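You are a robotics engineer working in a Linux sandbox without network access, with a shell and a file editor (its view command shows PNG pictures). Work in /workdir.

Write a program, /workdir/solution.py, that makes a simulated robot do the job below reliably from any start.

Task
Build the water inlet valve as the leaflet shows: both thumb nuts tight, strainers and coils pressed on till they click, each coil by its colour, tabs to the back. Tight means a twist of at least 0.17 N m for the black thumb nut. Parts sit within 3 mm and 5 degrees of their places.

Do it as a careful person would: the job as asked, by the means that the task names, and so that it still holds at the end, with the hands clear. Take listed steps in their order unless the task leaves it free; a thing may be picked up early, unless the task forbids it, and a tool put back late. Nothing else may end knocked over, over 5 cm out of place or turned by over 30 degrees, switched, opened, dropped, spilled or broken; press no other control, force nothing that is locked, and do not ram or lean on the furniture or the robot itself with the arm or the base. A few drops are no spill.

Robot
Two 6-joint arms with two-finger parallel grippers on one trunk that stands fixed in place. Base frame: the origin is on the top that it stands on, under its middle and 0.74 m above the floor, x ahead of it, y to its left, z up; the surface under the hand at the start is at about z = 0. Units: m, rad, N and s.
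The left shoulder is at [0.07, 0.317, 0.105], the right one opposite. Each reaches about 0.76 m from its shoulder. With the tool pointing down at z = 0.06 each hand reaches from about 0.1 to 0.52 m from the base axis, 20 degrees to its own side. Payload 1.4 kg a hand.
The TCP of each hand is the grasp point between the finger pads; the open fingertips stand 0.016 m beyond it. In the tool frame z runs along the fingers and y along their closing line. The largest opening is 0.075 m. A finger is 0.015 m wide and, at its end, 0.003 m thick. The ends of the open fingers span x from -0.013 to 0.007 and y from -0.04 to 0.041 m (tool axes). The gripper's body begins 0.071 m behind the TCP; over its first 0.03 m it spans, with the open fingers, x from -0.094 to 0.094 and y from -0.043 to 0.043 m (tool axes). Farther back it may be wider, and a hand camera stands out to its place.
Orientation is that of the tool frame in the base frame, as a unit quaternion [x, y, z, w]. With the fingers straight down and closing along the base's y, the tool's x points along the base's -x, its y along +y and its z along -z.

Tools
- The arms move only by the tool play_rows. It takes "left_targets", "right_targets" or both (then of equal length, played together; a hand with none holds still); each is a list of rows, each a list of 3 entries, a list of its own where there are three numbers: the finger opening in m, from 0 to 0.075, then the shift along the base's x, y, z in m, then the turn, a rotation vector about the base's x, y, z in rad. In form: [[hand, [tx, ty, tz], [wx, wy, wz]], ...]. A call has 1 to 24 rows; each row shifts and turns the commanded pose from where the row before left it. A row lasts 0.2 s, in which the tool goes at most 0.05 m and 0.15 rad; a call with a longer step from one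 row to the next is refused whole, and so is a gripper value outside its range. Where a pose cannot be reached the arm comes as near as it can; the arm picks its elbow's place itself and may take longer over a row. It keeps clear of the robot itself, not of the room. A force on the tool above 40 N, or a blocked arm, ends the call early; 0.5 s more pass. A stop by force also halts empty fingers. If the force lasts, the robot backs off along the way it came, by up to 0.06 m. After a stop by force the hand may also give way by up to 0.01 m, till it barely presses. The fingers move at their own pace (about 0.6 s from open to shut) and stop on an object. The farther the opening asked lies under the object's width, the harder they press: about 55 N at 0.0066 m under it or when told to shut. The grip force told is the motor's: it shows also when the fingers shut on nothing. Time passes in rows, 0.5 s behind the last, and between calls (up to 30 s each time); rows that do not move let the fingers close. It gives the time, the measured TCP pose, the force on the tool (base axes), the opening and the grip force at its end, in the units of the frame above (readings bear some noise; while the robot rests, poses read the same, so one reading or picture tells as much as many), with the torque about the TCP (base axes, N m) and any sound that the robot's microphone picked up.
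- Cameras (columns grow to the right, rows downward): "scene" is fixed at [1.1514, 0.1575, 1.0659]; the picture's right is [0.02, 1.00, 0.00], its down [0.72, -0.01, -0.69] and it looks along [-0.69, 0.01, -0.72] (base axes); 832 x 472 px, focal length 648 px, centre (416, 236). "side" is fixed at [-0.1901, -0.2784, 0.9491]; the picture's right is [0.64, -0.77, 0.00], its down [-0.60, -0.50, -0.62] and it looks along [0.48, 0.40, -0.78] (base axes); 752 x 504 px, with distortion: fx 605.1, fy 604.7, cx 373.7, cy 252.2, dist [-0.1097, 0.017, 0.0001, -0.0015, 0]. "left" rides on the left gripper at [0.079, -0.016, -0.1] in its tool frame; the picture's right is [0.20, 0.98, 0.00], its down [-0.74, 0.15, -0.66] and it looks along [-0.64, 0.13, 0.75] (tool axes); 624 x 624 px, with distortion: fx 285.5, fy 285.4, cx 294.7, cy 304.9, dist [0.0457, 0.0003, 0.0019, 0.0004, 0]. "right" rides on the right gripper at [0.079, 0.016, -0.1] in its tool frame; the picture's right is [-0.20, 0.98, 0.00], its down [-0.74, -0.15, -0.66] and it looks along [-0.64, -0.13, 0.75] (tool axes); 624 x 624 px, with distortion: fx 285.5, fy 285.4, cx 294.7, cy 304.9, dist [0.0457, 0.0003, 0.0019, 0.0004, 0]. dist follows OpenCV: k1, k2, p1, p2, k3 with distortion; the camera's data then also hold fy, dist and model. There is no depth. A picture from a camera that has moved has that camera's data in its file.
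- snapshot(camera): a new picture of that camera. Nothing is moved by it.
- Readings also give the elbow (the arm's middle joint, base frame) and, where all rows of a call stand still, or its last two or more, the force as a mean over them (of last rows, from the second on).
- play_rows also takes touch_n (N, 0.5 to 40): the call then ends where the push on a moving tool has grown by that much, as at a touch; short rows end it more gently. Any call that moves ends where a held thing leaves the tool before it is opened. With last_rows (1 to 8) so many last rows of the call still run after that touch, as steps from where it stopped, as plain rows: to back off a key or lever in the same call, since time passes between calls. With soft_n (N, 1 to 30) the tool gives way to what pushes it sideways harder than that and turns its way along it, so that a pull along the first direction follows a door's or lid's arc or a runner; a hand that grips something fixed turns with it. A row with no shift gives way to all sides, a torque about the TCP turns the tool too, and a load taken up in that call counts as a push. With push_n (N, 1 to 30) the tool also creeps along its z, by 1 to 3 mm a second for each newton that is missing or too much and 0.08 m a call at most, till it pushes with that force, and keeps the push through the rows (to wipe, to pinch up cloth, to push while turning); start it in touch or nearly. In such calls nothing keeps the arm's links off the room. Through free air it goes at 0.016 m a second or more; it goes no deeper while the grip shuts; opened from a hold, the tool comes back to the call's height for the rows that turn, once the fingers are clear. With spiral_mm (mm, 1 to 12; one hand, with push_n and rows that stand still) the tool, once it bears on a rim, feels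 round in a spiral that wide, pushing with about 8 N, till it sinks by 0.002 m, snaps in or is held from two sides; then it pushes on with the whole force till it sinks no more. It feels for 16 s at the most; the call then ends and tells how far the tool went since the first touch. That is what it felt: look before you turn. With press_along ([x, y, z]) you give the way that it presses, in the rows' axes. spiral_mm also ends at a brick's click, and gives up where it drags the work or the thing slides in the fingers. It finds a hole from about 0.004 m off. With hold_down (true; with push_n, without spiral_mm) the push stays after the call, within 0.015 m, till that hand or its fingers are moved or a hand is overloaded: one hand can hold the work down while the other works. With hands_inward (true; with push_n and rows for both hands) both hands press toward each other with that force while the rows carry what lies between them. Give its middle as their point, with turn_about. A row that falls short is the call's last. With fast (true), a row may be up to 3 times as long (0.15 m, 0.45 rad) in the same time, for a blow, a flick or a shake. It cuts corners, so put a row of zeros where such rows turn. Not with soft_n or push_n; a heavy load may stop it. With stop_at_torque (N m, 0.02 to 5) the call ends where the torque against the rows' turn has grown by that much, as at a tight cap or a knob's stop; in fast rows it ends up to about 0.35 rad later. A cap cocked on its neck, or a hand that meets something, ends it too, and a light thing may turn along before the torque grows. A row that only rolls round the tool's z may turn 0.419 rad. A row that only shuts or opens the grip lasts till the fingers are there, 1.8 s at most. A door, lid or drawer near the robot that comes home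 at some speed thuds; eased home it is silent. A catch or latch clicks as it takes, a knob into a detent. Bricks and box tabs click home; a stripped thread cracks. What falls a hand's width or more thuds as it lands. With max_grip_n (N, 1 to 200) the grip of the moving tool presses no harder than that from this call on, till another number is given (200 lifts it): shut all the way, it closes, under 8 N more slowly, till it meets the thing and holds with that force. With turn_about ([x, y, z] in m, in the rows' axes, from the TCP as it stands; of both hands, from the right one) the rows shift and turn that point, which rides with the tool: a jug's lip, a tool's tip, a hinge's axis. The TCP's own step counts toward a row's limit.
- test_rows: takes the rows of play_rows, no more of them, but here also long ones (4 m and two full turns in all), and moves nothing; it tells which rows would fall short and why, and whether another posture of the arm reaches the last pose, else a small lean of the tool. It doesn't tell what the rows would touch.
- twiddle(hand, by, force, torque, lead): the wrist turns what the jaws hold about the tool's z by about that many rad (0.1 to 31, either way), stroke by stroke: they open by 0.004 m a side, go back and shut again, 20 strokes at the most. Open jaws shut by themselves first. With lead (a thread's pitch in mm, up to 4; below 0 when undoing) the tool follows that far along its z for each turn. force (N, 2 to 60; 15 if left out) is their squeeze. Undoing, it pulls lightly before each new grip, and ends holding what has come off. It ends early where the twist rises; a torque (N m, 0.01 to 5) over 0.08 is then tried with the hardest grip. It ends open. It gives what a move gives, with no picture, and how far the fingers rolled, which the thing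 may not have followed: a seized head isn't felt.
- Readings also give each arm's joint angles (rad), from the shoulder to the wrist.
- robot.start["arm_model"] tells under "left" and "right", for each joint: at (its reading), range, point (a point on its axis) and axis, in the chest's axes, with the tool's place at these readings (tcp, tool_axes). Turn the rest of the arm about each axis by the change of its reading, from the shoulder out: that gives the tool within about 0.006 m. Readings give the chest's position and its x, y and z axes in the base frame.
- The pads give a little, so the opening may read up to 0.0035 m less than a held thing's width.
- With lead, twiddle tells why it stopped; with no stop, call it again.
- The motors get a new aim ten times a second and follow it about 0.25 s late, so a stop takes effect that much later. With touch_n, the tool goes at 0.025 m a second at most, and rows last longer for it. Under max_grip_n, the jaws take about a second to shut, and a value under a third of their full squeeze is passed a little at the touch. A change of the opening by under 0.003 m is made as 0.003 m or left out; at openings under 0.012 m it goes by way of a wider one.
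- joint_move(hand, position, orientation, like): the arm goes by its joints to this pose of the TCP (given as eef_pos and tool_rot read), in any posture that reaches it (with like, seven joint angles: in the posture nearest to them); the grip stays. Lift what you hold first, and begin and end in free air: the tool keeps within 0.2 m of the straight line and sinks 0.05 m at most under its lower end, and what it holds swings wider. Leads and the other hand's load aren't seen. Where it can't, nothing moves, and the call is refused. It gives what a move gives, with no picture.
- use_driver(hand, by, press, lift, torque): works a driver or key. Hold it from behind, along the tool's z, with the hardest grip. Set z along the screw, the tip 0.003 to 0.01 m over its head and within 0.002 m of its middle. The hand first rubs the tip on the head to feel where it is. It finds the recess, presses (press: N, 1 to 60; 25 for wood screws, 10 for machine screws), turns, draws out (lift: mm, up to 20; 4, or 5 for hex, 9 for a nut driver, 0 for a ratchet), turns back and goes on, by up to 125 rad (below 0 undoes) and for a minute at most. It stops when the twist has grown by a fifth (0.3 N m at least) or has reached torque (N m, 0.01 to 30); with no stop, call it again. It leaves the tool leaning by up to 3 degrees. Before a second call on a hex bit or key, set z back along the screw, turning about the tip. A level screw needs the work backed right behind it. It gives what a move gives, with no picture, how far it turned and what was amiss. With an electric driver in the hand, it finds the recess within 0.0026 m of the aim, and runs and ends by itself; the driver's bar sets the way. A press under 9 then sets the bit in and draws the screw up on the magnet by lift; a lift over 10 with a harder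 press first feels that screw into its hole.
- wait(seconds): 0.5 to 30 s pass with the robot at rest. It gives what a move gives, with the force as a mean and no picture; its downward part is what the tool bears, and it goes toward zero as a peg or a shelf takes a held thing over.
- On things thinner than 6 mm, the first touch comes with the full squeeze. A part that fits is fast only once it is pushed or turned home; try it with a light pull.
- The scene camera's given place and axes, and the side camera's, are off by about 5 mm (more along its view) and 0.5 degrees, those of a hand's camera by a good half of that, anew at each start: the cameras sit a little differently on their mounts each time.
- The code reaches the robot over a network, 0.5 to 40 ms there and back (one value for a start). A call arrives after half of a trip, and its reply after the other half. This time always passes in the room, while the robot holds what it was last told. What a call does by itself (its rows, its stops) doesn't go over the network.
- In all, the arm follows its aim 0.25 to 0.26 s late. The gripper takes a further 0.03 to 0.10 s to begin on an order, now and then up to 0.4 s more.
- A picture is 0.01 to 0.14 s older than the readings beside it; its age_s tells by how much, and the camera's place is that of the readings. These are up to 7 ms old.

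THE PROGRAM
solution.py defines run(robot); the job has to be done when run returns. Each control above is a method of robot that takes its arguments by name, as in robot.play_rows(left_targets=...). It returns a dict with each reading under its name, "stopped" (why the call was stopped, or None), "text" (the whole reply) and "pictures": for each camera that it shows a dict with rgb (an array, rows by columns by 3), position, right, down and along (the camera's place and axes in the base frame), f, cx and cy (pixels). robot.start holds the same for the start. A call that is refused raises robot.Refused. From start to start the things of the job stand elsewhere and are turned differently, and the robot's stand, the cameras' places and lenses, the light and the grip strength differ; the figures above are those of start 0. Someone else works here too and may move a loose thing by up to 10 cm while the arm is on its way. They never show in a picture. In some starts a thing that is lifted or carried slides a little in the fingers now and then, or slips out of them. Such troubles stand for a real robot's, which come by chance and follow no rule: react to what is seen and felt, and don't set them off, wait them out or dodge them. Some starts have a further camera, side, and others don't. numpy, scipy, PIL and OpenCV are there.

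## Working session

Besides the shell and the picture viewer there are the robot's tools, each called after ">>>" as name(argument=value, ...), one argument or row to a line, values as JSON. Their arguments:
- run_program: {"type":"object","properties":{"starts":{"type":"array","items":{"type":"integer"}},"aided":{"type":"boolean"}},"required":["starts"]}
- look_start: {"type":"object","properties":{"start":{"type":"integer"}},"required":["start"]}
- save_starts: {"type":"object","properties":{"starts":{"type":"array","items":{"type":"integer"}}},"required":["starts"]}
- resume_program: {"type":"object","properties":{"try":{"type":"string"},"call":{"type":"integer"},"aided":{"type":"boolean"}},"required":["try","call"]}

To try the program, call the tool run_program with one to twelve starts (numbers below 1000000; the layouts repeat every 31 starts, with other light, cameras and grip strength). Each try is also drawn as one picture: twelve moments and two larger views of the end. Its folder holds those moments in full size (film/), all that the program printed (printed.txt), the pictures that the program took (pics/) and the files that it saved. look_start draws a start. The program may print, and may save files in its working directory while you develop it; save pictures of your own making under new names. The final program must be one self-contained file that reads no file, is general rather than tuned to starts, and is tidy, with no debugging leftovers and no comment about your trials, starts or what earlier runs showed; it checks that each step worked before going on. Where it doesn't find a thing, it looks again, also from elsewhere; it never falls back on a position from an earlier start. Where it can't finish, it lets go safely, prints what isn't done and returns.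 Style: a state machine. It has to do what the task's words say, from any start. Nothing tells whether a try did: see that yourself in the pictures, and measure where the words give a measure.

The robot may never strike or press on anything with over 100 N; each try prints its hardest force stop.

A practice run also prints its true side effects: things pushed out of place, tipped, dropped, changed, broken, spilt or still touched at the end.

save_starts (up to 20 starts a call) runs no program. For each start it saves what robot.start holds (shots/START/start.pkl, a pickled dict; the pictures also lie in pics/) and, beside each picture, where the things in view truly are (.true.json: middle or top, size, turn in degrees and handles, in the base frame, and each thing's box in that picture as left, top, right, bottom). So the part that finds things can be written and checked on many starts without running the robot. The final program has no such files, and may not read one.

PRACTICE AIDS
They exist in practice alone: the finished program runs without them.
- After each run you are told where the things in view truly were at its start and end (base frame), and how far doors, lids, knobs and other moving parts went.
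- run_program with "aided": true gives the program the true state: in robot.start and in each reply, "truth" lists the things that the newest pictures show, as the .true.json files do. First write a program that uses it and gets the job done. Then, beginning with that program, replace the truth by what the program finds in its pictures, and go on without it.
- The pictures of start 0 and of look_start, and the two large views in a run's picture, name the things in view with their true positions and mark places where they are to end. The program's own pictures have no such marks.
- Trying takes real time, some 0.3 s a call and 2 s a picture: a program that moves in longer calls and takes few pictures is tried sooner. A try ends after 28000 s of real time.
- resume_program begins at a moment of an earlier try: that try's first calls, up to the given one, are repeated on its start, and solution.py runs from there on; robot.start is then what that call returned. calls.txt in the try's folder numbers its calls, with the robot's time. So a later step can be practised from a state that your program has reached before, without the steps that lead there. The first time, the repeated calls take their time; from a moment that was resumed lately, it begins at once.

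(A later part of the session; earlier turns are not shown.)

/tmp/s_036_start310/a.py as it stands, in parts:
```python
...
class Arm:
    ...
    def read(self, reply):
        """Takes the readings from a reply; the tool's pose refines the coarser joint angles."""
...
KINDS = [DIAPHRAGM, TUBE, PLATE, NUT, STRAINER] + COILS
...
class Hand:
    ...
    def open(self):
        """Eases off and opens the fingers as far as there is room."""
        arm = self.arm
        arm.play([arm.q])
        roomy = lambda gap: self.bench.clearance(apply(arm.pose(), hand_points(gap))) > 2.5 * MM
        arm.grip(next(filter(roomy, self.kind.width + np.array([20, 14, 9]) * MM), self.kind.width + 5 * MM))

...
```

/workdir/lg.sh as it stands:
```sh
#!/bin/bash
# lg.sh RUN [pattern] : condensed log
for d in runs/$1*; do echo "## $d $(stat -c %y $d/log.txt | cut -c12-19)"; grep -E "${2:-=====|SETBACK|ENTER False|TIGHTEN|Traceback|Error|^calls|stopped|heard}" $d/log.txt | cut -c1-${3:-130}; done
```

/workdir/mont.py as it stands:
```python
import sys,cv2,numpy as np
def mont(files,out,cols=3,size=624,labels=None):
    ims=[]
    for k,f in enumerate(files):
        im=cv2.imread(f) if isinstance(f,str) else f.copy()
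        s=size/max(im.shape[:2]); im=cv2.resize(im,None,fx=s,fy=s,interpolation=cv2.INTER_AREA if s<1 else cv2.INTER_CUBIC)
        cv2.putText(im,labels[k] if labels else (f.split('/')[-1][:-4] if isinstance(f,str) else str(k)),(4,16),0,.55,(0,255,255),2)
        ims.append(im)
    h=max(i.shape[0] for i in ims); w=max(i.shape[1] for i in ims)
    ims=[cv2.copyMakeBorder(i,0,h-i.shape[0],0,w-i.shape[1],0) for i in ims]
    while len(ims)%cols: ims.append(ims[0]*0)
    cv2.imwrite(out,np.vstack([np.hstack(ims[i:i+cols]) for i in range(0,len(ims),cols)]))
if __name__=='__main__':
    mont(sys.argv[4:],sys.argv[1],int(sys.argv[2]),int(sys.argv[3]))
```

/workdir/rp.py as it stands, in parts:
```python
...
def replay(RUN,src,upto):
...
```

>>> run_program(
  starts=[441,442,443,444,445,446,447,448,449,450,451,452],
  aided=true,
)

```text
start 441: the program ran to its end; ended at 1648 s after 1100 calls; force stops 0; side effects: none; picture: runs/053_start441/film.png
truly, at the start (base frame, m): valve body middle [0.262, 0.178, 0.033], turned 43.0 degrees; diaphragm middle [0.182, 0.491, 0.007], turned 10.0 degrees; guide tube middle [0.326, 0.53, 0.027], turned -90.0 degrees; diaphragm middle [0.264, 0.561, 0.011], turned 10.0 degrees; guide tube middle [0.326, 0.46, 0.027], turned -90.0 degrees; diaphragm middle [0.256, 0.39, 0.011], turned -90.0 degrees; guide tube middle [0.326, 0.39, 0.027], turned -90.0 degrees; clamp plate middle [0.354, -0.1, 0.018], turned -90.0 degrees; black thumb nut middle [0.421, -0.04, 0.011], turned -90.0 degrees; strainer middle [0.396, 0.475, 0.013], turned -90.0 degrees; black thumb nut middle [0.421, -0.12, 0.011], turned -90.0 degrees; strainer middle [0.396, 0.405, 0.013], turned -90.0 degrees; red coil middle [0.26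, -0.1, 0.019], turned -90.0 degrees; white coil middle [0.223, -0.192, 0.019], turned 26.0 degrees; blue coil middle [0.26, -0.028, 0.019], turned -90.0 degrees; coil tray middle [0.334, -0.1, 0.008], turned -90.0 degrees
truly, at the end (base frame, m): valve body middle [0.261, 0.179, 0.033], turned 43.0 degrees; diaphragm middle [0.252, 0.189, 0.04], turned -37.0 degrees; guide tube middle [0.285, 0.221, 0.06], turned 179.0 degrees; diaphragm middle [0.285, 0.22, 0.04], turned -127.0 degrees; guide tube middle [0.251, 0.189, 0.06], turned -165.0 degrees; diaphragm middle [0.219, 0.157, 0.04], turned -166.0 degrees; guide tube middle [0.218, 0.158, 0.06], turned -151.0 degrees; clamp plate middle [0.251, 0.19, 0.053], turned 43.0 degrees; black thumb nut middle [0.187, 0.128, 0.061], turned -99.0 degrees; strainer middle [0.298, 0.173, 0.034], turned 134.0 degrees; black thumb nut middle [0.316, 0.249, 0.061], turned -11.0 degrees; strainer middle [0.264, 0.142, 0.034], turned 133.0 degrees; red coil middle [0.216, 0.16, 0.07], turned 44.0 degrees; white coil middle [0.249, 0.191, 0.07], turned 44.0 degrees; blue coil middle [0.283, 0.223, 0.07], turned 44.0 degrees; seal tray middle [0.334, 0.46, 0.007], turned -90.0 degrees
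The valve is built.

start 442: the program ran to its end; ended at 2009 s after 1387 calls; force stops 0; side effects: none; picture: runs/053_start442/film.png
truly, at the start (base frame, m): valve body middle [0.251, -0.08, 0.033], turned -149.0 degrees; diaphragm middle [0.163, 0.375, 0.007], turned 108.0 degrees; guide tube middle [0.276, 0.28, 0.027], turned -90.0 degrees; diaphragm middle [0.206, 0.21, 0.011], turned -90.0 degrees; guide tube middle [0.276, 0.21, 0.027], turned -90.0 degrees; diaphragm middle [0.206, 0.14, 0.011], turned -90.0 degrees; guide tube middle [0.276, 0.14, 0.027], turned -90.0 degrees; clamp plate middle [0.298, -0.345, 0.018], turned -88.0 degrees; black thumb nut middle [0.363, -0.283, 0.011], turned -88.0 degrees; strainer middle [0.346, 0.225, 0.013], turned -90.0 degrees; black thumb nut middle [0.366, -0.363, 0.011], turned -88.0 degrees; strainer middle [0.346, 0.155, 0.013], turned -90.0 degrees; red coil middle [0.2, -0.368, 0.019], turned -61.0 degrees; white coil middle [0.206, -0.421, 0.019], turned -88.0 degrees; blue coil middle [0.201, -0.277, 0.019], turned -88.0 degrees; coil tray middle [0.278, -0.346, 0.008], turned -88.0 degrees
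truly, at the end (base frame, m): valve body middle [0.251, -0.08, 0.033], turned -149.0 degrees; diaphragm middle [0.219, -0.115, 0.04], turned 21.0 degrees; guide tube middle [0.219, -0.116, 0.06], turned -119.0 degrees; diaphragm middle [0.259, -0.092, 0.04], turned -88.0 degrees; guide tube middle [0.258, -0.092, 0.06], turned -104.0 degrees; diaphragm middle [0.298, -0.069, 0.04], turned -149.0 degrees; guide tube middle [0.298, -0.068, 0.06], turned -88.0 degrees; clamp plate middle [0.258, -0.092, 0.053], turned 31.0 degrees; black thumb nut middle [0.334, -0.047, 0.061], turned -82.0 degrees; strainer middle [0.216, -0.067, 0.034], turned -28.0 degrees; black thumb nut middle [0.183, -0.138, 0.061], turned 101.0 degrees; strainer middle [0.256, -0.043, 0.034], turned -28.0 degrees; red coil middle [0.3, -0.071, 0.07], turned -148.0 degrees; white coil middle [0.26, -0.095, 0.07], turned -148.0 degrees; blue coil middle [0.221, -0.119, 0.07], turned -150.0 degrees; coil tray middle [0.278, -0.346, 0.008], turned -88.0 degrees
Setback: the fingers did not get round the blue coil.
Setback: the fingers were stopped on their way down.
The valve is built.

start 443: the program ran to its end; ended at 2921 s after 2682 calls; force stops 0; side effects: none; picture: runs/053_start443/film.png
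truly, at the start (base frame, m): valve body middle [0.232, -0.053, 0.033], turned 178.0 degrees; diaphragm middle [0.121, 0.362, 0.007], turned 71.0 degrees; guide tube middle [0.276, 0.28, 0.027], turned -90.0 degrees; diaphragm middle [0.109, 0.186, 0.007], turned -159.0 degrees; guide tube middle [0.276, 0.21, 0.027], turned -90.0 degrees; diaphragm middle [0.206, 0.14, 0.011], turned -90.0 degrees; guide tube middle [0.276, 0.14, 0.027], turned -90.0 degrees; clamp plate middle [0.304, -0.35, 0.018], turned -90.0 degrees; black thumb nut middle [0.371, -0.29, 0.011], turned -90.0 degrees; strainer middle [0.346, 0.225, 0.013], turned -90.0 degrees; black thumb nut middle [0.371, -0.37, 0.011], turned -90.0 degrees; strainer middle [0.346, 0.155, 0.013], turned -90.0 degrees; red coil middle [0.208, -0.378, 0.019], turned -126.0 degrees; white coil middle [0.226, -0.453, 0.019], turned 125.0 degrees; blue coil middle [0.21, -0.278, 0.019], turned -90.0 degrees; coil tray middle [0.284, -0.35, 0.008], turned -90.0 degrees
truly, at the end (base frame, m): valve body middle [0.231, -0.054, 0.033], turned 178.0 degrees; diaphragm middle [0.185, -0.066, 0.04], turned -68.0 degrees; guide tube middle [0.185, -0.066, 0.06], turned 133.0 degrees; diaphragm middle [0.231, -0.068, 0.04], turned -145.0 degrees; guide tube middle [0.23, -0.067, 0.06], turned -63.0 degrees; guide tube middle [0.277, -0.069, 0.06], turned 179.0 degrees; clamp plate middle [0.23, -0.068, 0.053], turned -2.0 degrees; black thumb nut middle [0.319, -0.071, 0.061], turned -114.0 degrees; strainer middle [0.21, -0.024, 0.034], turned -121.0 degrees; black thumb nut middle [0.143, -0.064, 0.061], turned 64.0 degrees; strainer middle [0.256, -0.026, 0.034], turned -122.0 degrees; red coil middle [0.277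, -0.073, 0.07], turned 178.0 degrees; white coil middle [0.276, -0.401, 0.024], turned 145.0 degrees; blue coil middle [0.21, -0.278, 0.019], turned -90.0 degrees; coil tray middle [0.284, -0.35, 0.008], turned -90.0 degrees; seal tray middle [0.284, 0.21, 0.007], turned -90.0 degrees
Setback: the left arm was stopped on its way.
Setback: no diaphragm can be brought to its seat.
Setback: the white coil slipped out of the fingers.
Setback: the white coil is no longer where it was.
Setback: no white coil can be brought to its seat.
Setback: the white coil is no longer where it was.
Setback: the white coil is no longer where it was.
Setback: no white coil can be brought to its seat.
Not done: white coil at +0 mm, blue coil at +46 mm.

start 444: the program ran to its end; ended at 1670 s after 1141 calls; force stops 0; side effects: none; picture: runs/053_start444/film.png
truly, at the start (base frame, m): valve body middle [0.339, 0.162, 0.033], turned 22.0 degrees; diaphragm middle [0.236, 0.45, 0.011], turned 163.0 degrees; guide tube middle [0.326, 0.53, 0.027], turned -90.0 degrees; diaphragm middle [0.109, 0.61, 0.007], turned 53.0 degrees; guide tube middle [0.326, 0.46, 0.027], turned -90.0 degrees; diaphragm middle [0.256, 0.39, 0.011], turned -90.0 degrees; guide tube middle [0.326, 0.39, 0.027], turned -90.0 degrees; clamp plate middle [0.354, -0.1, 0.018], turned -90.0 degrees; black thumb nut middle [0.421, -0.04, 0.011], turned -90.0 degrees; strainer middle [0.396, 0.475, 0.013], turned -90.0 degrees; black thumb nut middle [0.421, -0.12, 0.011], turned -90.0 degrees; strainer middle [0.396, 0.405, 0.013], turned -90.0 degrees; red coil middle [0.249, -0.132, 0.019], turned 169.0 degrees; white coil middle [0.274, -0.206, 0.019], turned -38.0 degrees;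 blue coil middle [0.26, -0.028, 0.019], turned -90.0 degrees; seal tray middle [0.334, 0.46, 0.007], turned -90.0 degrees
truly, at the end (base frame, m): valve body middle [0.339, 0.162, 0.033], turned 22.0 degrees; diaphragm middle [0.333, 0.175, 0.04], turned 51.0 degrees; guide tube middle [0.376, 0.192, 0.06], turned 158.0 degrees; diaphragm middle [0.377, 0.192, 0.04], turned -103.0 degrees; guide tube middle [0.334, 0.174, 0.06], turned 173.0 degrees; diaphragm middle [0.292, 0.157, 0.04], turned 174.0 degrees; guide tube middle [0.291, 0.158, 0.06], turned -170.0 degrees; clamp plate middle [0.333, 0.174, 0.053], turned 22.0 degrees; black thumb nut middle [0.252, 0.142, 0.061], turned -63.0 degrees; strainer middle [0.371, 0.144, 0.034], turned 128.0 degrees; black thumb nut middle [0.415, 0.208, 0.061], turned -149.0 degrees; strainer middle [0.329, 0.126, 0.034], turned 128.0 degrees; red coil middle [0.29, 0.161, 0.07], turned 22.0 degrees; white coil middle [0.332, 0.178, 0.07], turned 23.0 degrees; blue coil middle [0.375, 0.195, 0.07], turned 22.0 degrees; seal tray middle [0.334, 0.46, 0.007], turned -90.0 degrees
The valve is built.

start 445: the program ran to its end; ended at 2226 s after 1480 calls; force stops 0; side effects: none; picture: runs/053_start445/film.png
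truly, at the start (base frame, m): valve body middle [0.241, 0.197, 0.033], turned 24.0 degrees; diaphragm middle [0.223, 0.528, 0.011], turned -143.0 degrees; guide tube middle [0.326, 0.53, 0.027], turned -90.0 degrees; diaphragm middle [0.256, 0.46, 0.011], turned -90.0 degrees; guide tube middle [0.326, 0.46, 0.027], turned -90.0 degrees; diaphragm middle [0.256, 0.39, 0.011], turned -90.0 degrees; guide tube middle [0.326, 0.39, 0.027], turned -90.0 degrees; clamp plate middle [0.354, -0.1, 0.018], turned -90.0 degrees; black thumb nut middle [0.421, -0.04, 0.011], turned -90.0 degrees; strainer middle [0.396, 0.475, 0.013], turned -90.0 degrees; black thumb nut middle [0.421, -0.12, 0.011], turned -90.0 degrees; strainer middle [0.396, 0.405, 0.013], turned -90.0 degrees; red coil middle [0.26, -0.1, 0.019], turned -90.0 degrees; white coil middle [0.26, -0.172, 0.019], turned -90.0 degrees; blue coil middle [0.26, -0.028, 0.019], turned -90.0 degrees; coil tray middle [0.334, -0.1, 0.008], turned -90.0 degrees
truly, at the end (base frame, m): valve body middle [0.24, 0.197, 0.033], turned 25.0 degrees; diaphragm middle [0.277, 0.229, 0.04], turned 151.0 degrees; guide tube middle [0.277, 0.229, 0.06], turned 159.0 degrees; diaphragm middle [0.235, 0.21, 0.04], turned 175.0 degrees; guide tube middle [0.235, 0.21, 0.06], turned 176.0 degrees; diaphragm middle [0.193, 0.191, 0.04], turned 175.0 degrees; guide tube middle [0.193, 0.191, 0.06], turned -169.0 degrees; clamp plate middle [0.234, 0.209, 0.053], turned 24.0 degrees; black thumb nut middle [0.155, 0.174, 0.061], turned 118.0 degrees; strainer middle [0.273, 0.181, 0.034], turned 115.0 degrees; black thumb nut middle [0.315, 0.247, 0.061], turned -30.0 degrees; strainer middle [0.232, 0.161, 0.034], turned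 116.0 degrees; red coil middle [0.191, 0.194, 0.07], turned 25.0 degrees; white coil middle [0.233, 0.213, 0.07], turned 24.0 degrees; blue coil middle [0.275, 0.232, 0.07], turned 25.0 degrees; seal tray middle [0.334, 0.46, 0.007], turned -90.0 degrees
Setback: the clamp plate slipped out of the fingers.
Setback: the clamp plate slipped out of the fingers.
Setback: the clamp plate slipped out of the fingers.
Setback: the fingers did not close on the clamp plate.
Setback: the clamp plate slipped out of the fingers.
The valve is built.

start 446: the program ran to its end; ended at 1676 s after 1107 calls; force stops 0; side effects: none; picture: runs/053_start446/film.png
truly, at the start (base frame, m): valve body middle [0.317, 0.175, 0.033], turned 16.0 degrees; diaphragm middle [0.245, 0.62, 0.007], turned -95.0 degrees; guide tube middle [0.326, 0.53, 0.027], turned -90.0 degrees; diaphragm middle [0.184, 0.598, 0.007], turned 75.0 degrees; guide tube middle [0.326, 0.46, 0.027], turned -90.0 degrees; diaphragm middle [0.256, 0.39, 0.011], turned -90.0 degrees; guide tube middle [0.326, 0.39, 0.027], turned -90.0 degrees; clamp plate middle [0.354, -0.1, 0.018], turned -90.0 degrees; black thumb nut middle [0.421, -0.04, 0.011], turned -90.0 degrees; strainer middle [0.396, 0.475, 0.013], turned -90.0 degrees; black thumb nut middle [0.421, -0.12, 0.011], turned -90.0 degrees; strainer middle [0.396, 0.405, 0.013], turned -90.0 degrees; red coil middle [0.272, -0.092, 0.019], turned 6.0 degrees; white coil middle [0.232, -0.166, 0.019], turned 96.0 degrees; blue coil middle [0.26, -0.028, 0.019], turned -90.0 degrees; seal tray middle [0.334, 0.46, 0.007], turned -90.0 degrees
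truly, at the end (base frame, m): valve body middle [0.316, 0.176, 0.033], turned 16.0 degrees; diaphragm middle [0.356, 0.202, 0.04], turned 115.0 degrees; guide tube middle [0.357, 0.202, 0.06], turned 151.0 degrees; guide tube middle [0.312, 0.19, 0.06], turned 166.0 degrees; diaphragm middle [0.269, 0.176, 0.04], turned 167.0 degrees; guide tube middle [0.268, 0.177, 0.06], turned -178.0 degrees; clamp plate middle [0.312, 0.19, 0.053], turned 16.0 degrees; black thumb nut middle [0.228, 0.165, 0.061], turned -69.0 degrees; strainer middle [0.347, 0.154, 0.034], turned 106.0 degrees; black thumb nut middle [0.397, 0.214, 0.061], turned -132.0 degrees; strainer middle [0.302, 0.142, 0.034], turned 107.0 degrees; red coil middle [0.267, 0.18, 0.07], turned 16.0 degrees; white coil middle [0.312, 0.193, 0.07], turned 15.0 degrees; blue coil middle [0.356, 0.205, 0.07], turned 16.0 degrees; seal tray middle [0.334, 0.46, 0.007], turned -90.0 degrees; coil tray middle [0.334, -0.1, 0.008], turned -90.0 degrees
Setback: the red coil slipped out of the fingers.
The valve is built.

start 447: the program ran to its end; ended at 1729 s after 1222 calls; force stops 0; side effects: none; picture: runs/053_start447/film.png
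truly, at the start (base frame, m): valve body middle [0.318, 0.178, 0.033], turned 17.0 degrees; diaphragm middle [0.063, 0.458, 0.007], turned 43.0 degrees; guide tube middle [0.326, 0.53, 0.027], turned -90.0 degrees; diaphragm middle [0.134, 0.42, 0.007], turned -171.0 degrees; guide tube middle [0.326, 0.46, 0.027], turned -90.0 degrees; diaphragm middle [0.256, 0.39, 0.011], turned -90.0 degrees; guide tube middle [0.326, 0.39, 0.027], turned -90.0 degrees; clamp plate middle [0.354, -0.1, 0.018], turned -90.0 degrees; black thumb nut middle [0.421, -0.04, 0.011], turned -90.0 degrees; strainer middle [0.396, 0.475, 0.013], turned -90.0 degrees; black thumb nut middle [0.421, -0.12, 0.011], turned -90.0 degrees; strainer middle [0.396, 0.405, 0.013], turned -90.0 degrees; red coil middle [0.26, -0.1, 0.019], turned -90.0 degrees; white coil middle [0.251, -0.197, 0.019], turned -38.0 degrees; blue coil middle [0.26, -0.028, 0.019], turned -90.0 degrees; coil tray middle [0.334, -0.1, 0.008], turned -90.0 degrees
truly, at the end (base frame, m): valve body middle [0.318, 0.178, 0.033], turned 18.0 degrees; diaphragm middle [0.314, 0.191, 0.04], turned -136.0 degrees; guide tube middle [0.358, 0.206, 0.06], turned 153.0 degrees; diaphragm middle [0.27, 0.177, 0.04], turned 27.0 degrees; guide tube middle [0.314, 0.192, 0.06], turned 168.0 degrees; diaphragm middle [0.358, 0.205, 0.04], turned 167.0 degrees; guide tube middle [0.27, 0.177, 0.06], turned -177.0 degrees; clamp plate middle [0.313, 0.191, 0.053], turned 18.0 degrees; black thumb nut middle [0.23, 0.165, 0.061], turned 98.0 degrees; strainer middle [0.349, 0.157, 0.034], turned 108.0 degrees; black thumb nut middle [0.398, 0.218, 0.061], turned 172.0 degrees; strainer middle [0.305, 0.143, 0.034], turned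 107.0 degrees; red coil middle [0.269, 0.181, 0.07], turned 18.0 degrees; white coil middle [0.313, 0.195, 0.07], turned 18.0 degrees; blue coil middle [0.357, 0.208, 0.07], turned 18.0 degrees; seal tray middle [0.334, 0.46, 0.007], turned -90.0 degrees
Setback: the guide tube at +46 mm does not go in.
The valve is built.

start 448: the program ran to its end; ended at 1623 s after 1099 calls; force stops 0; side effects: none; picture: runs/053_start448/film.png
truly, at the start (base frame, m): valve body middle [0.304, 0.185, 0.033], turned 29.0 degrees; diaphragm middle [0.13, 0.475, 0.007], turned 50.0 degrees; guide tube middle [0.326, 0.53, 0.027], turned -90.0 degrees; diaphragm middle [0.173, 0.415, 0.007], turned 167.0 degrees; guide tube middle [0.326, 0.46, 0.027], turned -90.0 degrees; diaphragm middle [0.256, 0.39, 0.011], turned -90.0 degrees; guide tube middle [0.326, 0.39, 0.027], turned -90.0 degrees; clamp plate middle [0.354, -0.1, 0.018], turned -90.0 degrees; black thumb nut middle [0.421, -0.04, 0.011], turned -90.0 degrees; strainer middle [0.396, 0.475, 0.013], turned -90.0 degrees; black thumb nut middle [0.421, -0.12, 0.011], turned -90.0 degrees; strainer middle [0.396, 0.405, 0.013], turned -90.0 degrees; red coil middle [0.262, -0.109, 0.019], turned -94.0 degrees; white coil middle [0.264, -0.19, 0.019], turned 97.0 degrees; blue coil middle [0.26, -0.028, 0.019], turned -90.0 degrees; coil tray middle [0.334, -0.1, 0.008], turned -90.0 degrees
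truly, at the end (base frame, m): valve body middle [0.303, 0.186, 0.033], turned 30.0 degrees; diaphragm middle [0.297, 0.199, 0.04], turned -84.0 degrees; guide tube middle [0.336, 0.222, 0.06], turned 166.0 degrees; diaphragm middle [0.257, 0.175, 0.04], turned 109.0 degrees; guide tube middle [0.295, 0.198, 0.06], turned 180.0 degrees; diaphragm middle [0.336, 0.221, 0.04], turned -179.0 degrees; guide tube middle [0.256, 0.176, 0.06], turned -163.0 degrees; clamp plate middle [0.296, 0.199, 0.053], turned 30.0 degrees; black thumb nut middle [0.22, 0.155, 0.061], turned 128.0 degrees; strainer middle [0.337, 0.172, 0.034], turned 135.0 degrees; black thumb nut middle [0.373, 0.242, 0.061], turned -168.0 degrees; strainer middle [0.297, 0.15, 0.034], turned 135.0 degrees; red coil middle [0.254, 0.179, 0.07], turned 30.0 degrees; white coil middle [0.294, 0.201, 0.07], turned 30.0 degrees; blue coil middle [0.334, 0.224, 0.07], turned 30.0 degrees; seal tray middle [0.334, 0.46, 0.007], turned -90.0 degrees
Setback: the white coil is no longer where it was.
The valve is built.

start 449: the program ran to its end; ended at 1822 s after 1252 calls; force stops 0; side effects: none; picture: runs/053_start449/film.png
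truly, at the start (base frame, m): valve body middle [0.239, -0.077, 0.033], turned -23.0 degrees; diaphragm middle [0.201, 0.254, 0.011], turned -110.0 degrees; guide tube middle [0.276, 0.28, 0.027], turned -90.0 degrees; diaphragm middle [0.013, 0.169, 0.007], turned -59.0 degrees; guide tube middle [0.276, 0.21, 0.027], turned -90.0 degrees; diaphragm middle [0.206, 0.14, 0.011], turned -90.0 degrees; guide tube middle [0.276, 0.14, 0.027], turned -90.0 degrees; clamp plate middle [0.304, -0.35, 0.018], turned -90.0 degrees; black thumb nut middle [0.371, -0.29, 0.011], turned -90.0 degrees; strainer middle [0.346, 0.225, 0.013], turned -90.0 degrees; black thumb nut middle [0.371, -0.37, 0.011], turned -90.0 degrees; strainer middle [0.346, 0.155, 0.013], turned -90.0 degrees; red coil middle [0.21, -0.35, 0.019], turned -90.0 degrees; white coil middle [0.169, -0.453, 0.02], turned 35.0 degrees; blue coil middle [0.21, -0.278, 0.019], turned -90.0 degrees; coil tray middle [0.284, -0.35, 0.008], turned -90.0 degrees
truly, at the end (base frame, m): valve body middle [0.239, -0.077, 0.033], turned -23.0 degrees; diaphragm middle [0.244, -0.065, 0.04], turned 173.0 degrees; guide tube middle [0.245, -0.064, 0.06], turned 142.0 degrees; diaphragm middle [0.202, -0.047, 0.04], turned 165.0 degrees; guide tube middle [0.202, -0.046, 0.06], turned 157.0 degrees; clamp plate middle [0.244, -0.064, 0.053], turned -23.0 degrees; black thumb nut middle [0.163, -0.03, 0.061], turned -136.0 degrees; strainer middle [0.249, -0.113, 0.034], turned -157.0 degrees; black thumb nut middle [0.326, -0.099, 0.061], turned 40.0 degrees; strainer middle [0.207, -0.095, 0.034], turned -159.0 degrees; red coil middle [0.204, -0.043, 0.07], turned -24.0 degrees; white coil middle [0.246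, -0.061, 0.07], turned -23.0 degrees; blue coil middle [0.288, -0.079, 0.07], turned -24.0 degrees; coil tray middle [0.284, -0.35, 0.008], turned -90.0 degrees; seal tray middle [0.284, 0.21, 0.007], turned -90.0 degrees; valve leaflet middle [0.535, -0.098, 0.133], turned -91.0 degrees
The valve is built.

start 450: the program ran to its end; ended at 2077 s after 1500 calls; force stops 1, the hardest at 40 N; side effects: none; picture: runs/053_start450/film.png
truly, at the start (base frame, m): valve body middle [0.252, 0.184, 0.033], turned 150.0 degrees; diaphragm middle [0.245, 0.463, 0.011], turned 133.0 degrees; guide tube middle [0.326, 0.53, 0.027], turned -90.0 degrees; diaphragm middle [0.182, 0.509, 0.007], turned -35.0 degrees; guide tube middle [0.326, 0.46, 0.027], turned -90.0 degrees; diaphragm middle [0.256, 0.39, 0.011], turned -90.0 degrees; guide tube middle [0.326, 0.39, 0.027], turned -90.0 degrees; clamp plate middle [0.354, -0.1, 0.018], turned -90.0 degrees; black thumb nut middle [0.421, -0.04, 0.011], turned -90.0 degrees; strainer middle [0.396, 0.475, 0.013], turned -90.0 degrees; black thumb nut middle [0.421, -0.12, 0.011], turned -90.0 degrees; strainer middle [0.396, 0.405, 0.013], turned -90.0 degrees; red coil middle [0.234, -0.079, 0.019], turned -3.0 degrees; white coil middle [0.269, -0.185, 0.019], turned 17.0 degrees; blue coil middle [0.26, -0.028, 0.019], turned -90.0 degrees; coil tray middle [0.334, -0.1, 0.008], turned -90.0 degrees
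truly, at the end (base frame, m): valve body middle [0.251, 0.184, 0.033], turned 151.0 degrees; diaphragm middle [0.244, 0.172, 0.04], turned -32.0 degrees; guide tube middle [0.204, 0.195, 0.06], turned 106.0 degrees; diaphragm middle [0.284, 0.15, 0.04], turned -155.0 degrees; guide tube middle [0.243, 0.172, 0.06], turned 122.0 degrees; diaphragm middle [0.204, 0.194, 0.04], turned -143.0 degrees; guide tube middle [0.284, 0.15, 0.06], turned 136.0 degrees; clamp plate middle [0.244, 0.172, 0.053], turned 151.0 degrees; black thumb nut middle [0.321, 0.129, 0.061], turned -172.0 degrees; strainer middle [0.245, 0.221, 0.034], turned -127.0 degrees; black thumb nut middle [0.167, 0.215, 0.061], turned -94.0 degrees; strainer middle [0.285, 0.198, 0.034], turned -115.0 degrees; red coil middle [0.282, 0.147, 0.07], turned 151.0 degrees; white coil middle [0.242, 0.169, 0.07], turned 151.0 degrees; blue coil middle [0.202, 0.191, 0.07], turned 149.0 degrees; seal tray middle [0.334, 0.46, 0.007], turned -90.0 degrees
Setback: the diaphragm is no longer where it was.
Setback: the fingers did not close on the clamp plate.
Setback: the clamp plate slipped out of the fingers.
Setback: the strainer slipped out of the fingers.
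Setback: the strainer slipped out of the fingers.
The valve is built.

start 451: the program ran to its end; ended at 1750 s after 1176 calls; force stops 0; side effects: none; picture: runs/053_start451/film.png
truly, at the start (base frame, m): valve body middle [0.224, -0.076, 0.033], turned -136.0 degrees; diaphragm middle [0.172, 0.261, 0.011], turned -2.0 degrees; guide tube middle [0.276, 0.28, 0.027], turned -90.0 degrees; diaphragm middle [0.17, 0.191, 0.011], turned 107.0 degrees; guide tube middle [0.276, 0.21, 0.027], turned -90.0 degrees; diaphragm middle [0.206, 0.14, 0.011], turned -90.0 degrees; guide tube middle [0.276, 0.14, 0.027], turned -90.0 degrees; clamp plate middle [0.304, -0.35, 0.018], turned -90.0 degrees; black thumb nut middle [0.371, -0.29, 0.011], turned -90.0 degrees; strainer middle [0.346, 0.225, 0.013], turned -90.0 degrees; black thumb nut middle [0.371, -0.37, 0.011], turned -90.0 degrees; strainer middle [0.346, 0.155, 0.013], turned -90.0 degrees; red coil middle [0.21, -0.35, 0.019], turned -90.0 degrees; white coil middle [0.167, -0.404, 0.02], turned 87.0 degrees; blue coil middle [0.21, -0.278, 0.019], turned -90.0 degrees; coil tray middle [0.284, -0.35, 0.008], turned -90.0 degrees
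truly, at the end (base frame, m): valve body middle [0.224, -0.077, 0.033], turned -136.0 degrees; diaphragm middle [0.201, -0.118, 0.04], turned -62.0 degrees; guide tube middle [0.2, -0.119, 0.06], turned -148.0 degrees; diaphragm middle [0.234, -0.086, 0.04], turned 45.0 degrees; guide tube middle [0.234, -0.087, 0.06], turned -1.0 degrees; diaphragm middle [0.268, -0.055, 0.04], turned -137.0 degrees; guide tube middle [0.266, -0.055, 0.06], turned -136.0 degrees; clamp plate middle [0.233, -0.087, 0.053], turned 44.0 degrees; black thumb nut middle [0.297, -0.026, 0.061], turned -70.0 degrees; strainer middle [0.187, -0.072, 0.034], turned -1.0 degrees; black thumb nut middle [0.17, -0.148, 0.061], turned 108.0 degrees; strainer middle [0.22, -0.04, 0.034], turned 14.0 degrees; red coil middle [0.269, -0.057, 0.07], turned -135.0 degrees; white coil middle [0.236, -0.089, 0.07], turned -136.0 degrees; blue coil middle [0.203, -0.121, 0.07], turned -137.0 degrees; coil tray middle [0.284, -0.35, 0.008], turned -90.0 degrees
The valve is built.

start 452: the program ran to its end; ended at 1635 s after 1104 calls; force stops 0; side effects: none; picture: runs/053_start452/film.png
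truly, at the start (base frame, m): valve body middle [0.339, 0.195, 0.033], turned -32.0 degrees; diaphragm middle [0.07, 0.529, 0.007], turned -36.0 degrees; guide tube middle [0.326, 0.53, 0.027], turned -90.0 degrees; diaphragm middle [0.239, 0.555, 0.011], turned -70.0 degrees; guide tube middle [0.326, 0.46, 0.027], turned -90.0 degrees; diaphragm middle [0.256, 0.39, 0.011], turned -90.0 degrees; guide tube middle [0.326, 0.39, 0.027], turned -90.0 degrees; clamp plate middle [0.354, -0.1, 0.018], turned -90.0 degrees; black thumb nut middle [0.421, -0.04, 0.011], turned -90.0 degrees; strainer middle [0.396, 0.475, 0.013], turned -90.0 degrees; black thumb nut middle [0.421, -0.12, 0.011], turned -90.0 degrees; strainer middle [0.396, 0.405, 0.013], turned -90.0 degrees; red coil middle [0.225, -0.122, 0.019], turned 75.0 degrees; white coil middle [0.233, -0.203, 0.019], turned 158.0 degrees; blue coil middle [0.26, -0.028, 0.019], turned -90.0 degrees; seal tray middle [0.334, 0.46, 0.007], turned -90.0 degrees
truly, at the end (base frame, m): valve body middle [0.339, 0.195, 0.033], turned -32.0 degrees; diaphragm middle [0.347, 0.207, 0.04], turned -67.0 degrees; guide tube middle [0.385, 0.183, 0.06], turned -76.0 degrees; diaphragm middle [0.385, 0.183, 0.04], turned -11.0 degrees; guide tube middle [0.346, 0.207, 0.06], turned -61.0 degrees; diaphragm middle [0.307, 0.231, 0.04], turned -61.0 degrees; guide tube middle [0.306, 0.231, 0.06], turned -46.0 degrees; clamp plate middle [0.345, 0.207, 0.053], turned -32.0 degrees; black thumb nut middle [0.271, 0.253, 0.061], turned -136.0 degrees; strainer middle [0.343, 0.158, 0.034], turned 76.0 degrees; black thumb nut middle [0.421, 0.161, 0.061], turned 124.0 degrees; strainer middle [0.304, 0.183, 0.034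], turned 74.0 degrees; red coil middle [0.309, 0.234, 0.07], turned -32.0 degrees; white coil middle [0.348, 0.21, 0.07], turned -31.0 degrees; blue coil middle [0.387, 0.186, 0.07], turned -31.0 degrees; seal tray middle [0.334, 0.46, 0.007], turned -90.0 degrees
The valve is built.
```

```bash
cd /workdir; awk '/===== white coil/{f=1} f' runs/053_start443/log.txt | grep -E '=====|SETBACK|FALLEN|SURVEYED|fit#.*(fallen|white)|PARTS' | sed -E "s/^PARTS.*(\('white coil[^)]*\)).*/PARTS \1/; s/^PARTS \[.*/PARTS -/; s/ moved.*//" | cut -c1-170 | head -40
```

```text
===== white coil at +0 mm call 2190 t 2049.7 wall 2842 right part [ 208.34 -454.      4.34] heading -90 lean 0 cost 1.47 place None
   fit#185 white coil q=0.72 n=159 at [ 209.48 -452.37    4.05] tilt 0.3
   fit#185 white coil q=0.72 n=159 at [ 209.48 -452.37    4.05] tilt 0.3
   fit#186 white coil q=0.77 n=158 at [ 208.23 -452.78    4.04] tilt 0.5
SETBACK in insert: the white coil slipped out of the fingers [call 2207 pic 187] 
SURVEYED 189 2
PARTS -
FALLEN [] TRUE [('white coil', 146, [0.276, -0.401, 0.024])]
SURVEYED 211 22
PARTS -
FALLEN [('white coil', 49, [234.0, -113.0, 6.0], 88)] TRUE [('white coil', 146, [0.276, -0.401, 0.024])]
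===== white coil at +0 mm call 2336 t 2251.6 wall 3136 right part [ 233.71 -113.2     5.75] heading 180 lean -0.69 cost 20.79 place (array([ 110., -528.]), 165)
   fit#215 fallen q=0.25 n=120 at [231.88 -99.66   4.16] tilt 0.6
SETBACK in pick: the white coil is no longer where it was [call 2340 pic 215] 
SURVEYED 220 3
PARTS -
FALLEN [('white coil', 90, [126.0, -60.0, 8.0], 89)] TRUE [('white coil', 146, [0.276, -0.401, 0.024])]
SETBACK in choose: no white coil can be brought to its seat [call 2391 pic 223] 
SURVEYED 245 20
PARTS -
FALLEN [('white coil', 49, [404.0, -247.0, 2.0], 2)] TRUE [('white coil', 146, [0.276, -0.401, 0.024])]
===== white coil at +0 mm call 2511 t 2564.1 wall 3500 right part [ 403.94 -246.7     2.48] heading 0 lean 0.6 cost 16.04 place (array([ 231.58, -569.58]), 15)
   fit#249 fallen q=0.25 n=87 at [ 418.32 -255.08    2.91] tilt 0.3
SETBACK in pick: the white coil is no longer where it was [call 2515 pic 249] 
SURVEYED 251 2
PARTS -
FALLEN [] TRUE [('white coil', 146, [0.276, -0.401, 0.024])]
SURVEYED 269 18
PARTS -
FALLEN [('white coil', 90, [233.0, -108.0, 11.0], 1)] TRUE [('white coil', 146, [0.276, -0.401, 0.024])]
===== white coil at +0 mm call 2626 t 2800.7 wall 3758 left part [ 232.67 -107.67   10.99] heading 300 lean 0.3 cost 0.01 place None
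   fit#273 fallen q=0.16 n=116 at [232.75 -93.36  11.7 ] tilt 0.7
SETBACK in drag: the white coil is no longer where it was [call 2630 pic 273] 
SURVEYED 278 3
PARTS -
FALLEN [('white coil', 90, [127.0, -57.0, 13.0], -2)] TRUE [('white coil', 146, [0.276, -0.401, 0.024])]
SETBACK in choose: no white coil can be brought to its seat [call 2680 pic 281] 
```

```bash
cd /workdir && python show.py 053_start443 188,189 1.3 0,0,624,400 x; grep -h "^FALLEN" runs/*/log.txt | grep -oE "\('[a-z ]+', [0-9]+, \[[-0-9., ]+\]\)" | grep -E ", \[-?0\.[0-9]+," | sort -u | awk -F, '$2>5' | cut -c1-60 | awk -F, '{gsub(/red |white |blue /,"",$1); print $1,$2,$5}' | sort -k1,1 -k2,2n | uniq -c | tr '\n' ';' | tr -s ' '
```

```text
 1 ('clamp plate' 102 0.04]); 1 ('clamp plate' 11 0.009]); 1 ('clamp plate' 12 0.01]); 1 ('clamp plate' 13 0.039]); 1 ('clamp plate' 13 0.041]); 1 ('clamp plate' 172 0.01]); 1 ('clamp plate' 18 0.008]); 2 ('clamp plate' 180 0.002]); 1 ('clamp plate' 50 0.05]); 5 ('clamp plate' 6 0.008]); 3 ('clamp plate' 6 0.009]); 1 ('clamp plate' 6 0.01]); 1 ('clamp plate' 6 0.04]); 3 ('clamp plate' 7 0.01]); 2 ('clamp plate' 8 0.011]); 1 ('clamp plate' 8 0.014]); 1 ('clamp plate' 8 0.01]); 1 ('clamp plate' 9 0.011]); 2 ('clamp plate' 9 0.01]); 1 ('coil' 29 0.022]); 1 ('coil' 49 0.019]); 32 ('coil' 90 0.015]); 1 ('coil' 90 0.016]); 2 ('coil' 90 0.019]); 1 ('coil' 90 0.024]); 1 ('coil' 90 0.026]); 7 ('coil' 90 0.02]); 1 ('coil' 146 0.024]); 11 ('coil' 180 0.015]); 4 ('coil' 180 0.019]); 1 ('diaphragm' 24 0.045]); 1 ('guide tube' 105 0.011]); 9 ('guide tube' 106 0.012]); 1 ('guide tube' 106 0.016]); 2 ('strainer' 62 0.011]); 1 ('strainer' 62 0.015]); 1 ('strainer' 180 0.009]);
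```

View /workdir/v/s.png

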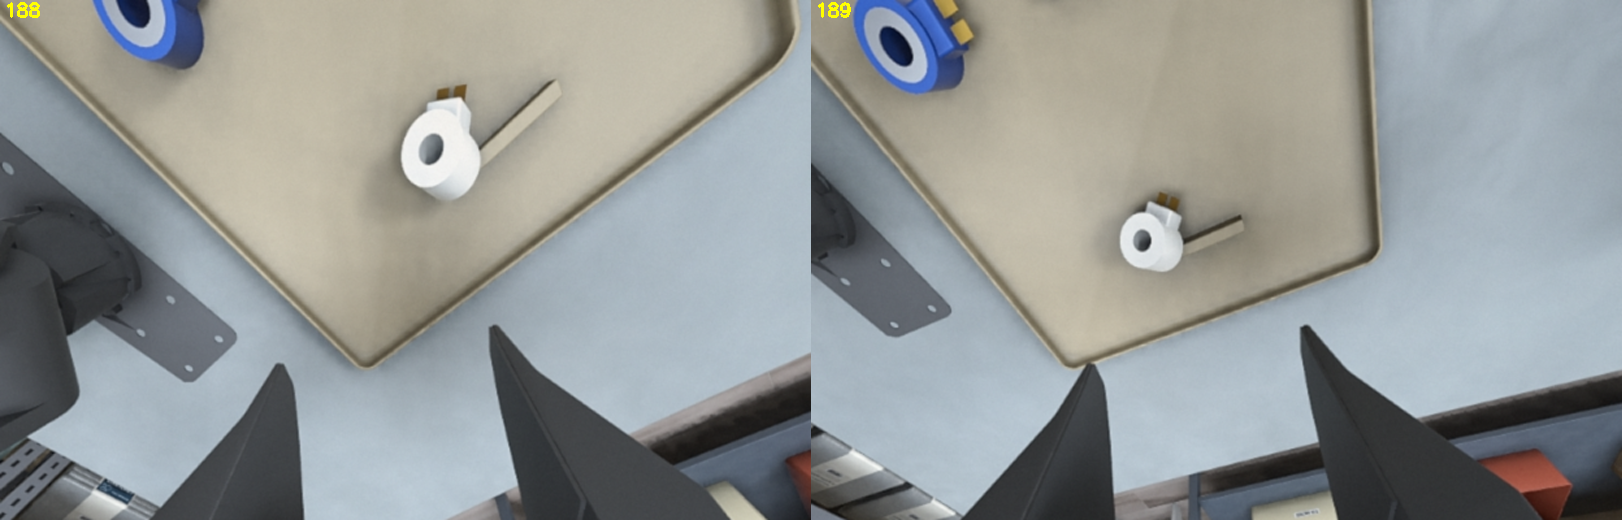

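```bash
cd /workdir && mkdir -p ds/lost && cat > t129.py <<'E'
"""t129.py RUN : saves the inputs of each with_fallen call (small surveys only)"""
import sys,os,glob
from rp import replay
RUN=sys.argv[1]; txt=''.join(open(f).read() for f in sorted(glob.glob('ds/src_'+RUN[:3]+'/*.py')))
os.makedirs('/tmp/s_'+RUN,exist_ok=True); LAST=int(sys.argv[2])
open('/tmp/s_'+RUN+'/a.py','w').write(txt+'''
_wf=with_fallen; CNT=[0]
def with_fallen(parts,views,bench,name):
    import pickle
    CNT[0]+=1
    pickle.dump(([{**{k:v for k,v in w.__dict__.items() if k not in('arm','rgb','hidden')},'rgb':cv2.imencode('.png',w.rgb)[1],'hidden':cv2.imencode('.png',w.hidden)[1]} for w in views],bench.valve,[a.base for a in bench.arms],bench.trays,[s.done for s in bench.seats],name,[(KINDS.index(p.kind),p.pose) for p in parts]),open(f'ds/lost/{RUN}_{CNT[0]}.pkl','wb'))
    if CNT[0]>=LAST: os._exit(0)
    return _wf(parts,views,bench,name)
''')
replay(RUN,'/tmp/s_'+RUN,9000)
E
for d in runs/0{38,41,42,46,51,53}_*; do n=$(grep '^FALLEN' $d/log.txt | grep -nE "TRUE.*', ([2-9][0-9]|1[0-9][0-9]), \[" | tail -1 | cut -d: -f1); [ -n "$n" ] && echo "${d#runs/} $n $(grep '^FALLEN' $d/log.txt | sed 's/.*TRUE//' | grep -oE "'[a-z ]+', ([2-9][0-9]|1[0-9][0-9])," | uniq | tr -d "',\n")"; done; grep -l "coil', 29, " runs/*/log.txt
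```

```text
038_start360 5 diaphragm 24
042_start410 2 blue coil 90
053_start443 9 white coil 146
053_start445 4 clamp plate 172clamp plate 180
053_start450 6 strainer 62
runs/031_start21/log.txt
```

```bash
cd /workdir && time (printf '053_start443 3\n042_start410 2\n053_start450 6\n' | OMP_NUM_THREADS=1 xargs -P2 -L1 timeout 500 python t129.py 2>&1 | tail -5); ls ds/lost
```

```text
042_start410_1.pkl
042_start410_2.pkl
053_start443_1.pkl
053_start443_2.pkl
053_start443_3.pkl
053_start450_1.pkl
053_start450_2.pkl
053_start450_3.pkl
053_start450_4.pkl
053_start450_5.pkl
053_start450_6.pkl
real	3m52.870s
user	6m38.873s
sys	0m4.507s
```

```bash
cd /workdir && grep -B14 -A3 -m1 -E "above 40|force on the tool|N on the tool" runs/053_start450/log.txt | cut -c1-200; ./lg.sh 053_start450 '=====|SETBACK|FALLEN' 170 | sed -n 9,40p
```

```text
   fit#161 fallen q=0.61 n=57 at [421.82 472.36   0.51] tilt 0.1 moved [ 0.23  0.17 -0.57] [ 0.    0.02 -1.21]
   settle True calls=2 from [-1.17  0.26 -4.97] [ 0.17  0.03 -1.06] to [-0.68 -0.5  -0.61] [0.12 0.15 0.1 ]
 TAKEN gap 0.0238 held [ 0.73  0.02 20.58] tilt 0.1
 HELD 162 [ 1.65 -2.16 19.44] by [ 0.92 -2.17 -1.14] [-0.07  0.28 -0.22]
   settle True calls=0 from [ 1.3  -1.94 -1.29] [-0.51 -0.23 -0.1 ] to [ 1.3  -1.94 -1.29] [-0.51 -0.23 -0.1 ]
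 LOWER short -1.6 F [-2.9 -1.   0.6]
SURVEYED 165 2
PARTS [('strainer', [370.0, 272.0, 2.0], 0), ('blue coil', [266.0, -28.0, 5.0], 120)]
FALLEN [] TRUE [('strainer', 0, [0.359, 0.272, 0.009]), ('strainer', 0, [0.285, 0.198, 0.034])]
===== strainer at +23 mm call 1209 t 1703.9 wall 2195 left part [370.39 271.64   1.91] heading 0 lean 0 cost 0.02 place None
   fit#166 strainer q=0.83 n=80 at [368.99 270.59  -0.93] tilt 0.5 moved [ 1.39  0.67 -2.84] [ 0.04  0.27 -0.  ]
   fit#167 strainer q=0.81 n=80 at [368.59 270.65  -1.58] tilt 0.6 moved [ 0.17  0.18 -0.65] [ 0.09  0.1  -0.  ]
   settle True calls=3 from [ 1.   -0.06 -3.4 ] [-0.12 -0.2  -0.07] to [-0.45  0.08 -0.56] [-0.12 -0.2  -0.09]
 TAKEN gap 0.0227 held [ 0.52 -0.   27.46] tilt 0.6
   [1220 t=1722.5] play_rows {} stopped in row 3 (left hand): the force on the tool passed its limit at 40 N (the readings are from after the stop); the commanded pose is now the measured one ['stops 
SETBACK in pick: the strainer slipped out of the fingers [call 1220 pic 167] 
   [1221 t=1723.2] play_rows {} None ['stops so far: 1, the hardest at 40 N']
   [1222 t=1724.4] play_rows {} None ['stops so far: 1, the hardest at 40 N']
===== guide tube at +0 mm call 381 t 487.1 wall 528 left part [339.22 461.57   4.09] heading 30 lean 0 cost 0.00 place None
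===== guide tube at +46 mm call 424 t 540.0 wall 592 left part [339.17 530.86   3.71] heading 45 lean 0 cost 0.02 place None
===== clamp plate at +0 mm call 491 t 620.3 wall 691 right part [ 367.84 -100.9    16.01] heading 0 lean 0 cost 0.14 place (array([150.,   4.]), 90)
===== clamp plate at +0 mm call 518 t 659.2 wall 738 left part [151.05   5.67   1.67] heading 180 lean 0 cost 0.04 place None
SETBACK in take: the fingers did not close on the clamp plate [call 532 pic 106] 
FALLEN [] TRUE [('clamp plate', 0, [0.148, 0.006, 0.002])]
===== clamp plate at +0 mm call 602 t 721.4 wall 809 right part [159.67   7.62   4.62] heading 0 lean 0 cost 0.04 place (array([130.,  84.]), 0)
===== clamp plate at +0 mm call 638 t 776.7 wall 860 left part [129.78  81.93  -0.58] heading 0 lean 0 cost 0.17 place None
SETBACK in pick: the clamp plate slipped out of the fingers [call 652 pic 116] 
FALLEN [] TRUE [('clamp plate', 0, [0.12, 0.081, 0.002])]
===== clamp plate at +0 mm call 677 t 835.7 wall 915 left part [131.25  82.93   4.98] heading 0 lean 0 cost 0.17 place None
===== thumb nut at -88 mm call 725 t 894.8 wall 996 right part [433.06 -37.42   3.98] heading 90 lean 0 cost 0.48 place (array([150.,   4.]), -15)
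===== thumb nut at -88 mm call 756 t 939.0 wall 1032 left part [150.66   3.06  -0.19] heading 300 lean 0 cost 0.00 place None
===== thumb nut at +88 mm call 907 t 1222.9 wall 1529 right part [ 434.98 -117.75    3.04] heading 90 lean 0 cost 0.85 place (array([150.,   4.]), -15)
===== thumb nut at +88 mm call 936 t 1265.9 wall 1567 left part [150.71   3.53  -0.49] heading 300 lean 0 cost 0.00 place None
===== strainer at -23 mm call 1084 t 1539.7 wall 2016 left part [411.27 406.09   3.65] heading 90 lean 0 cost 0.18 place None
===== strainer at +23 mm call 1147 t 1616.5 wall 2108 left part [411.06 477.34   3.55] heading 90 lean 0 cost 0.16 place None
SETBACK in pick: the strainer slipped out of the fingers [call 1158 pic 157] 
FALLEN [('strainer', 62, [425.0, 474.0, 3.0], -1)] TRUE [('strainer', 62, [0.409, 0.473, 0.015]), ('strainer', 0, [0.285, 0.198, 0.034])]
===== strainer at +23 mm call 1175 t 1653.9 wall 2151 left part [425.47 474.06   2.65] heading 0 lean 0 cost 5.32 place (array([370.  , 258.67]), -90)
FALLEN [] TRUE [('strainer', 0, [0.359, 0.272, 0.009]), ('strainer', 0, [0.285, 0.198, 0.034])]
===== strainer at +23 mm call 1209 t 1703.9 wall 2195 left part [370.39 271.64   1.91] heading 0 lean 0 cost 0.02 place None
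SETBACK in pick: the strainer slipped out of the fingers [call 1220 pic 167] 
FALLEN [('strainer', 62, [369.0, 255.0, 2.0], -91)] TRUE [('strainer', 62, [0.359, 0.259, 0.011]), ('strainer', 0, [0.285, 0.198, 0.034])]
===== strainer at +23 mm call 1235 t 1738.6 wall 2233 left part [369.44 254.9    1.79] heading 0 lean 0 cost 4.90 place (array([370.  , 258.67]), -90)
FALLEN [] TRUE [('strainer', 0, [0.356, 0.272, 0.009]), ('strainer', 0, [0.285, 0.198, 0.034])]
===== strainer at +23 mm call 1267 t 1787.6 wall 2276 left part [367.53 270.41   2.28] heading 0 lean 0 cost 0.02 place None
===== red coil at -46 mm call 1314 t 1841.0 wall 2346 left part [248.81 -80.64   3.04] heading -90 lean 0 cost 1.97 place None
===== white coil at +0 mm call 1376 t 1915.1 wall 2450 right part [ 284.78 -185.91    3.88] heading 90 lean 0 cost 0.19 place (array([150.,   4.]), 0)
===== white coil at +0 mm call 1413 t 1962.7 wall 2490 left part [150.08   5.2    0.19] heading -90 lean 0 cost 0.03 place None
===== blue coil at +46 mm call 1458 t 2013.3 wall 2568 left part [265.65 -28.62   5.12] heading 90 lean 0 cost 0.14 place None
```

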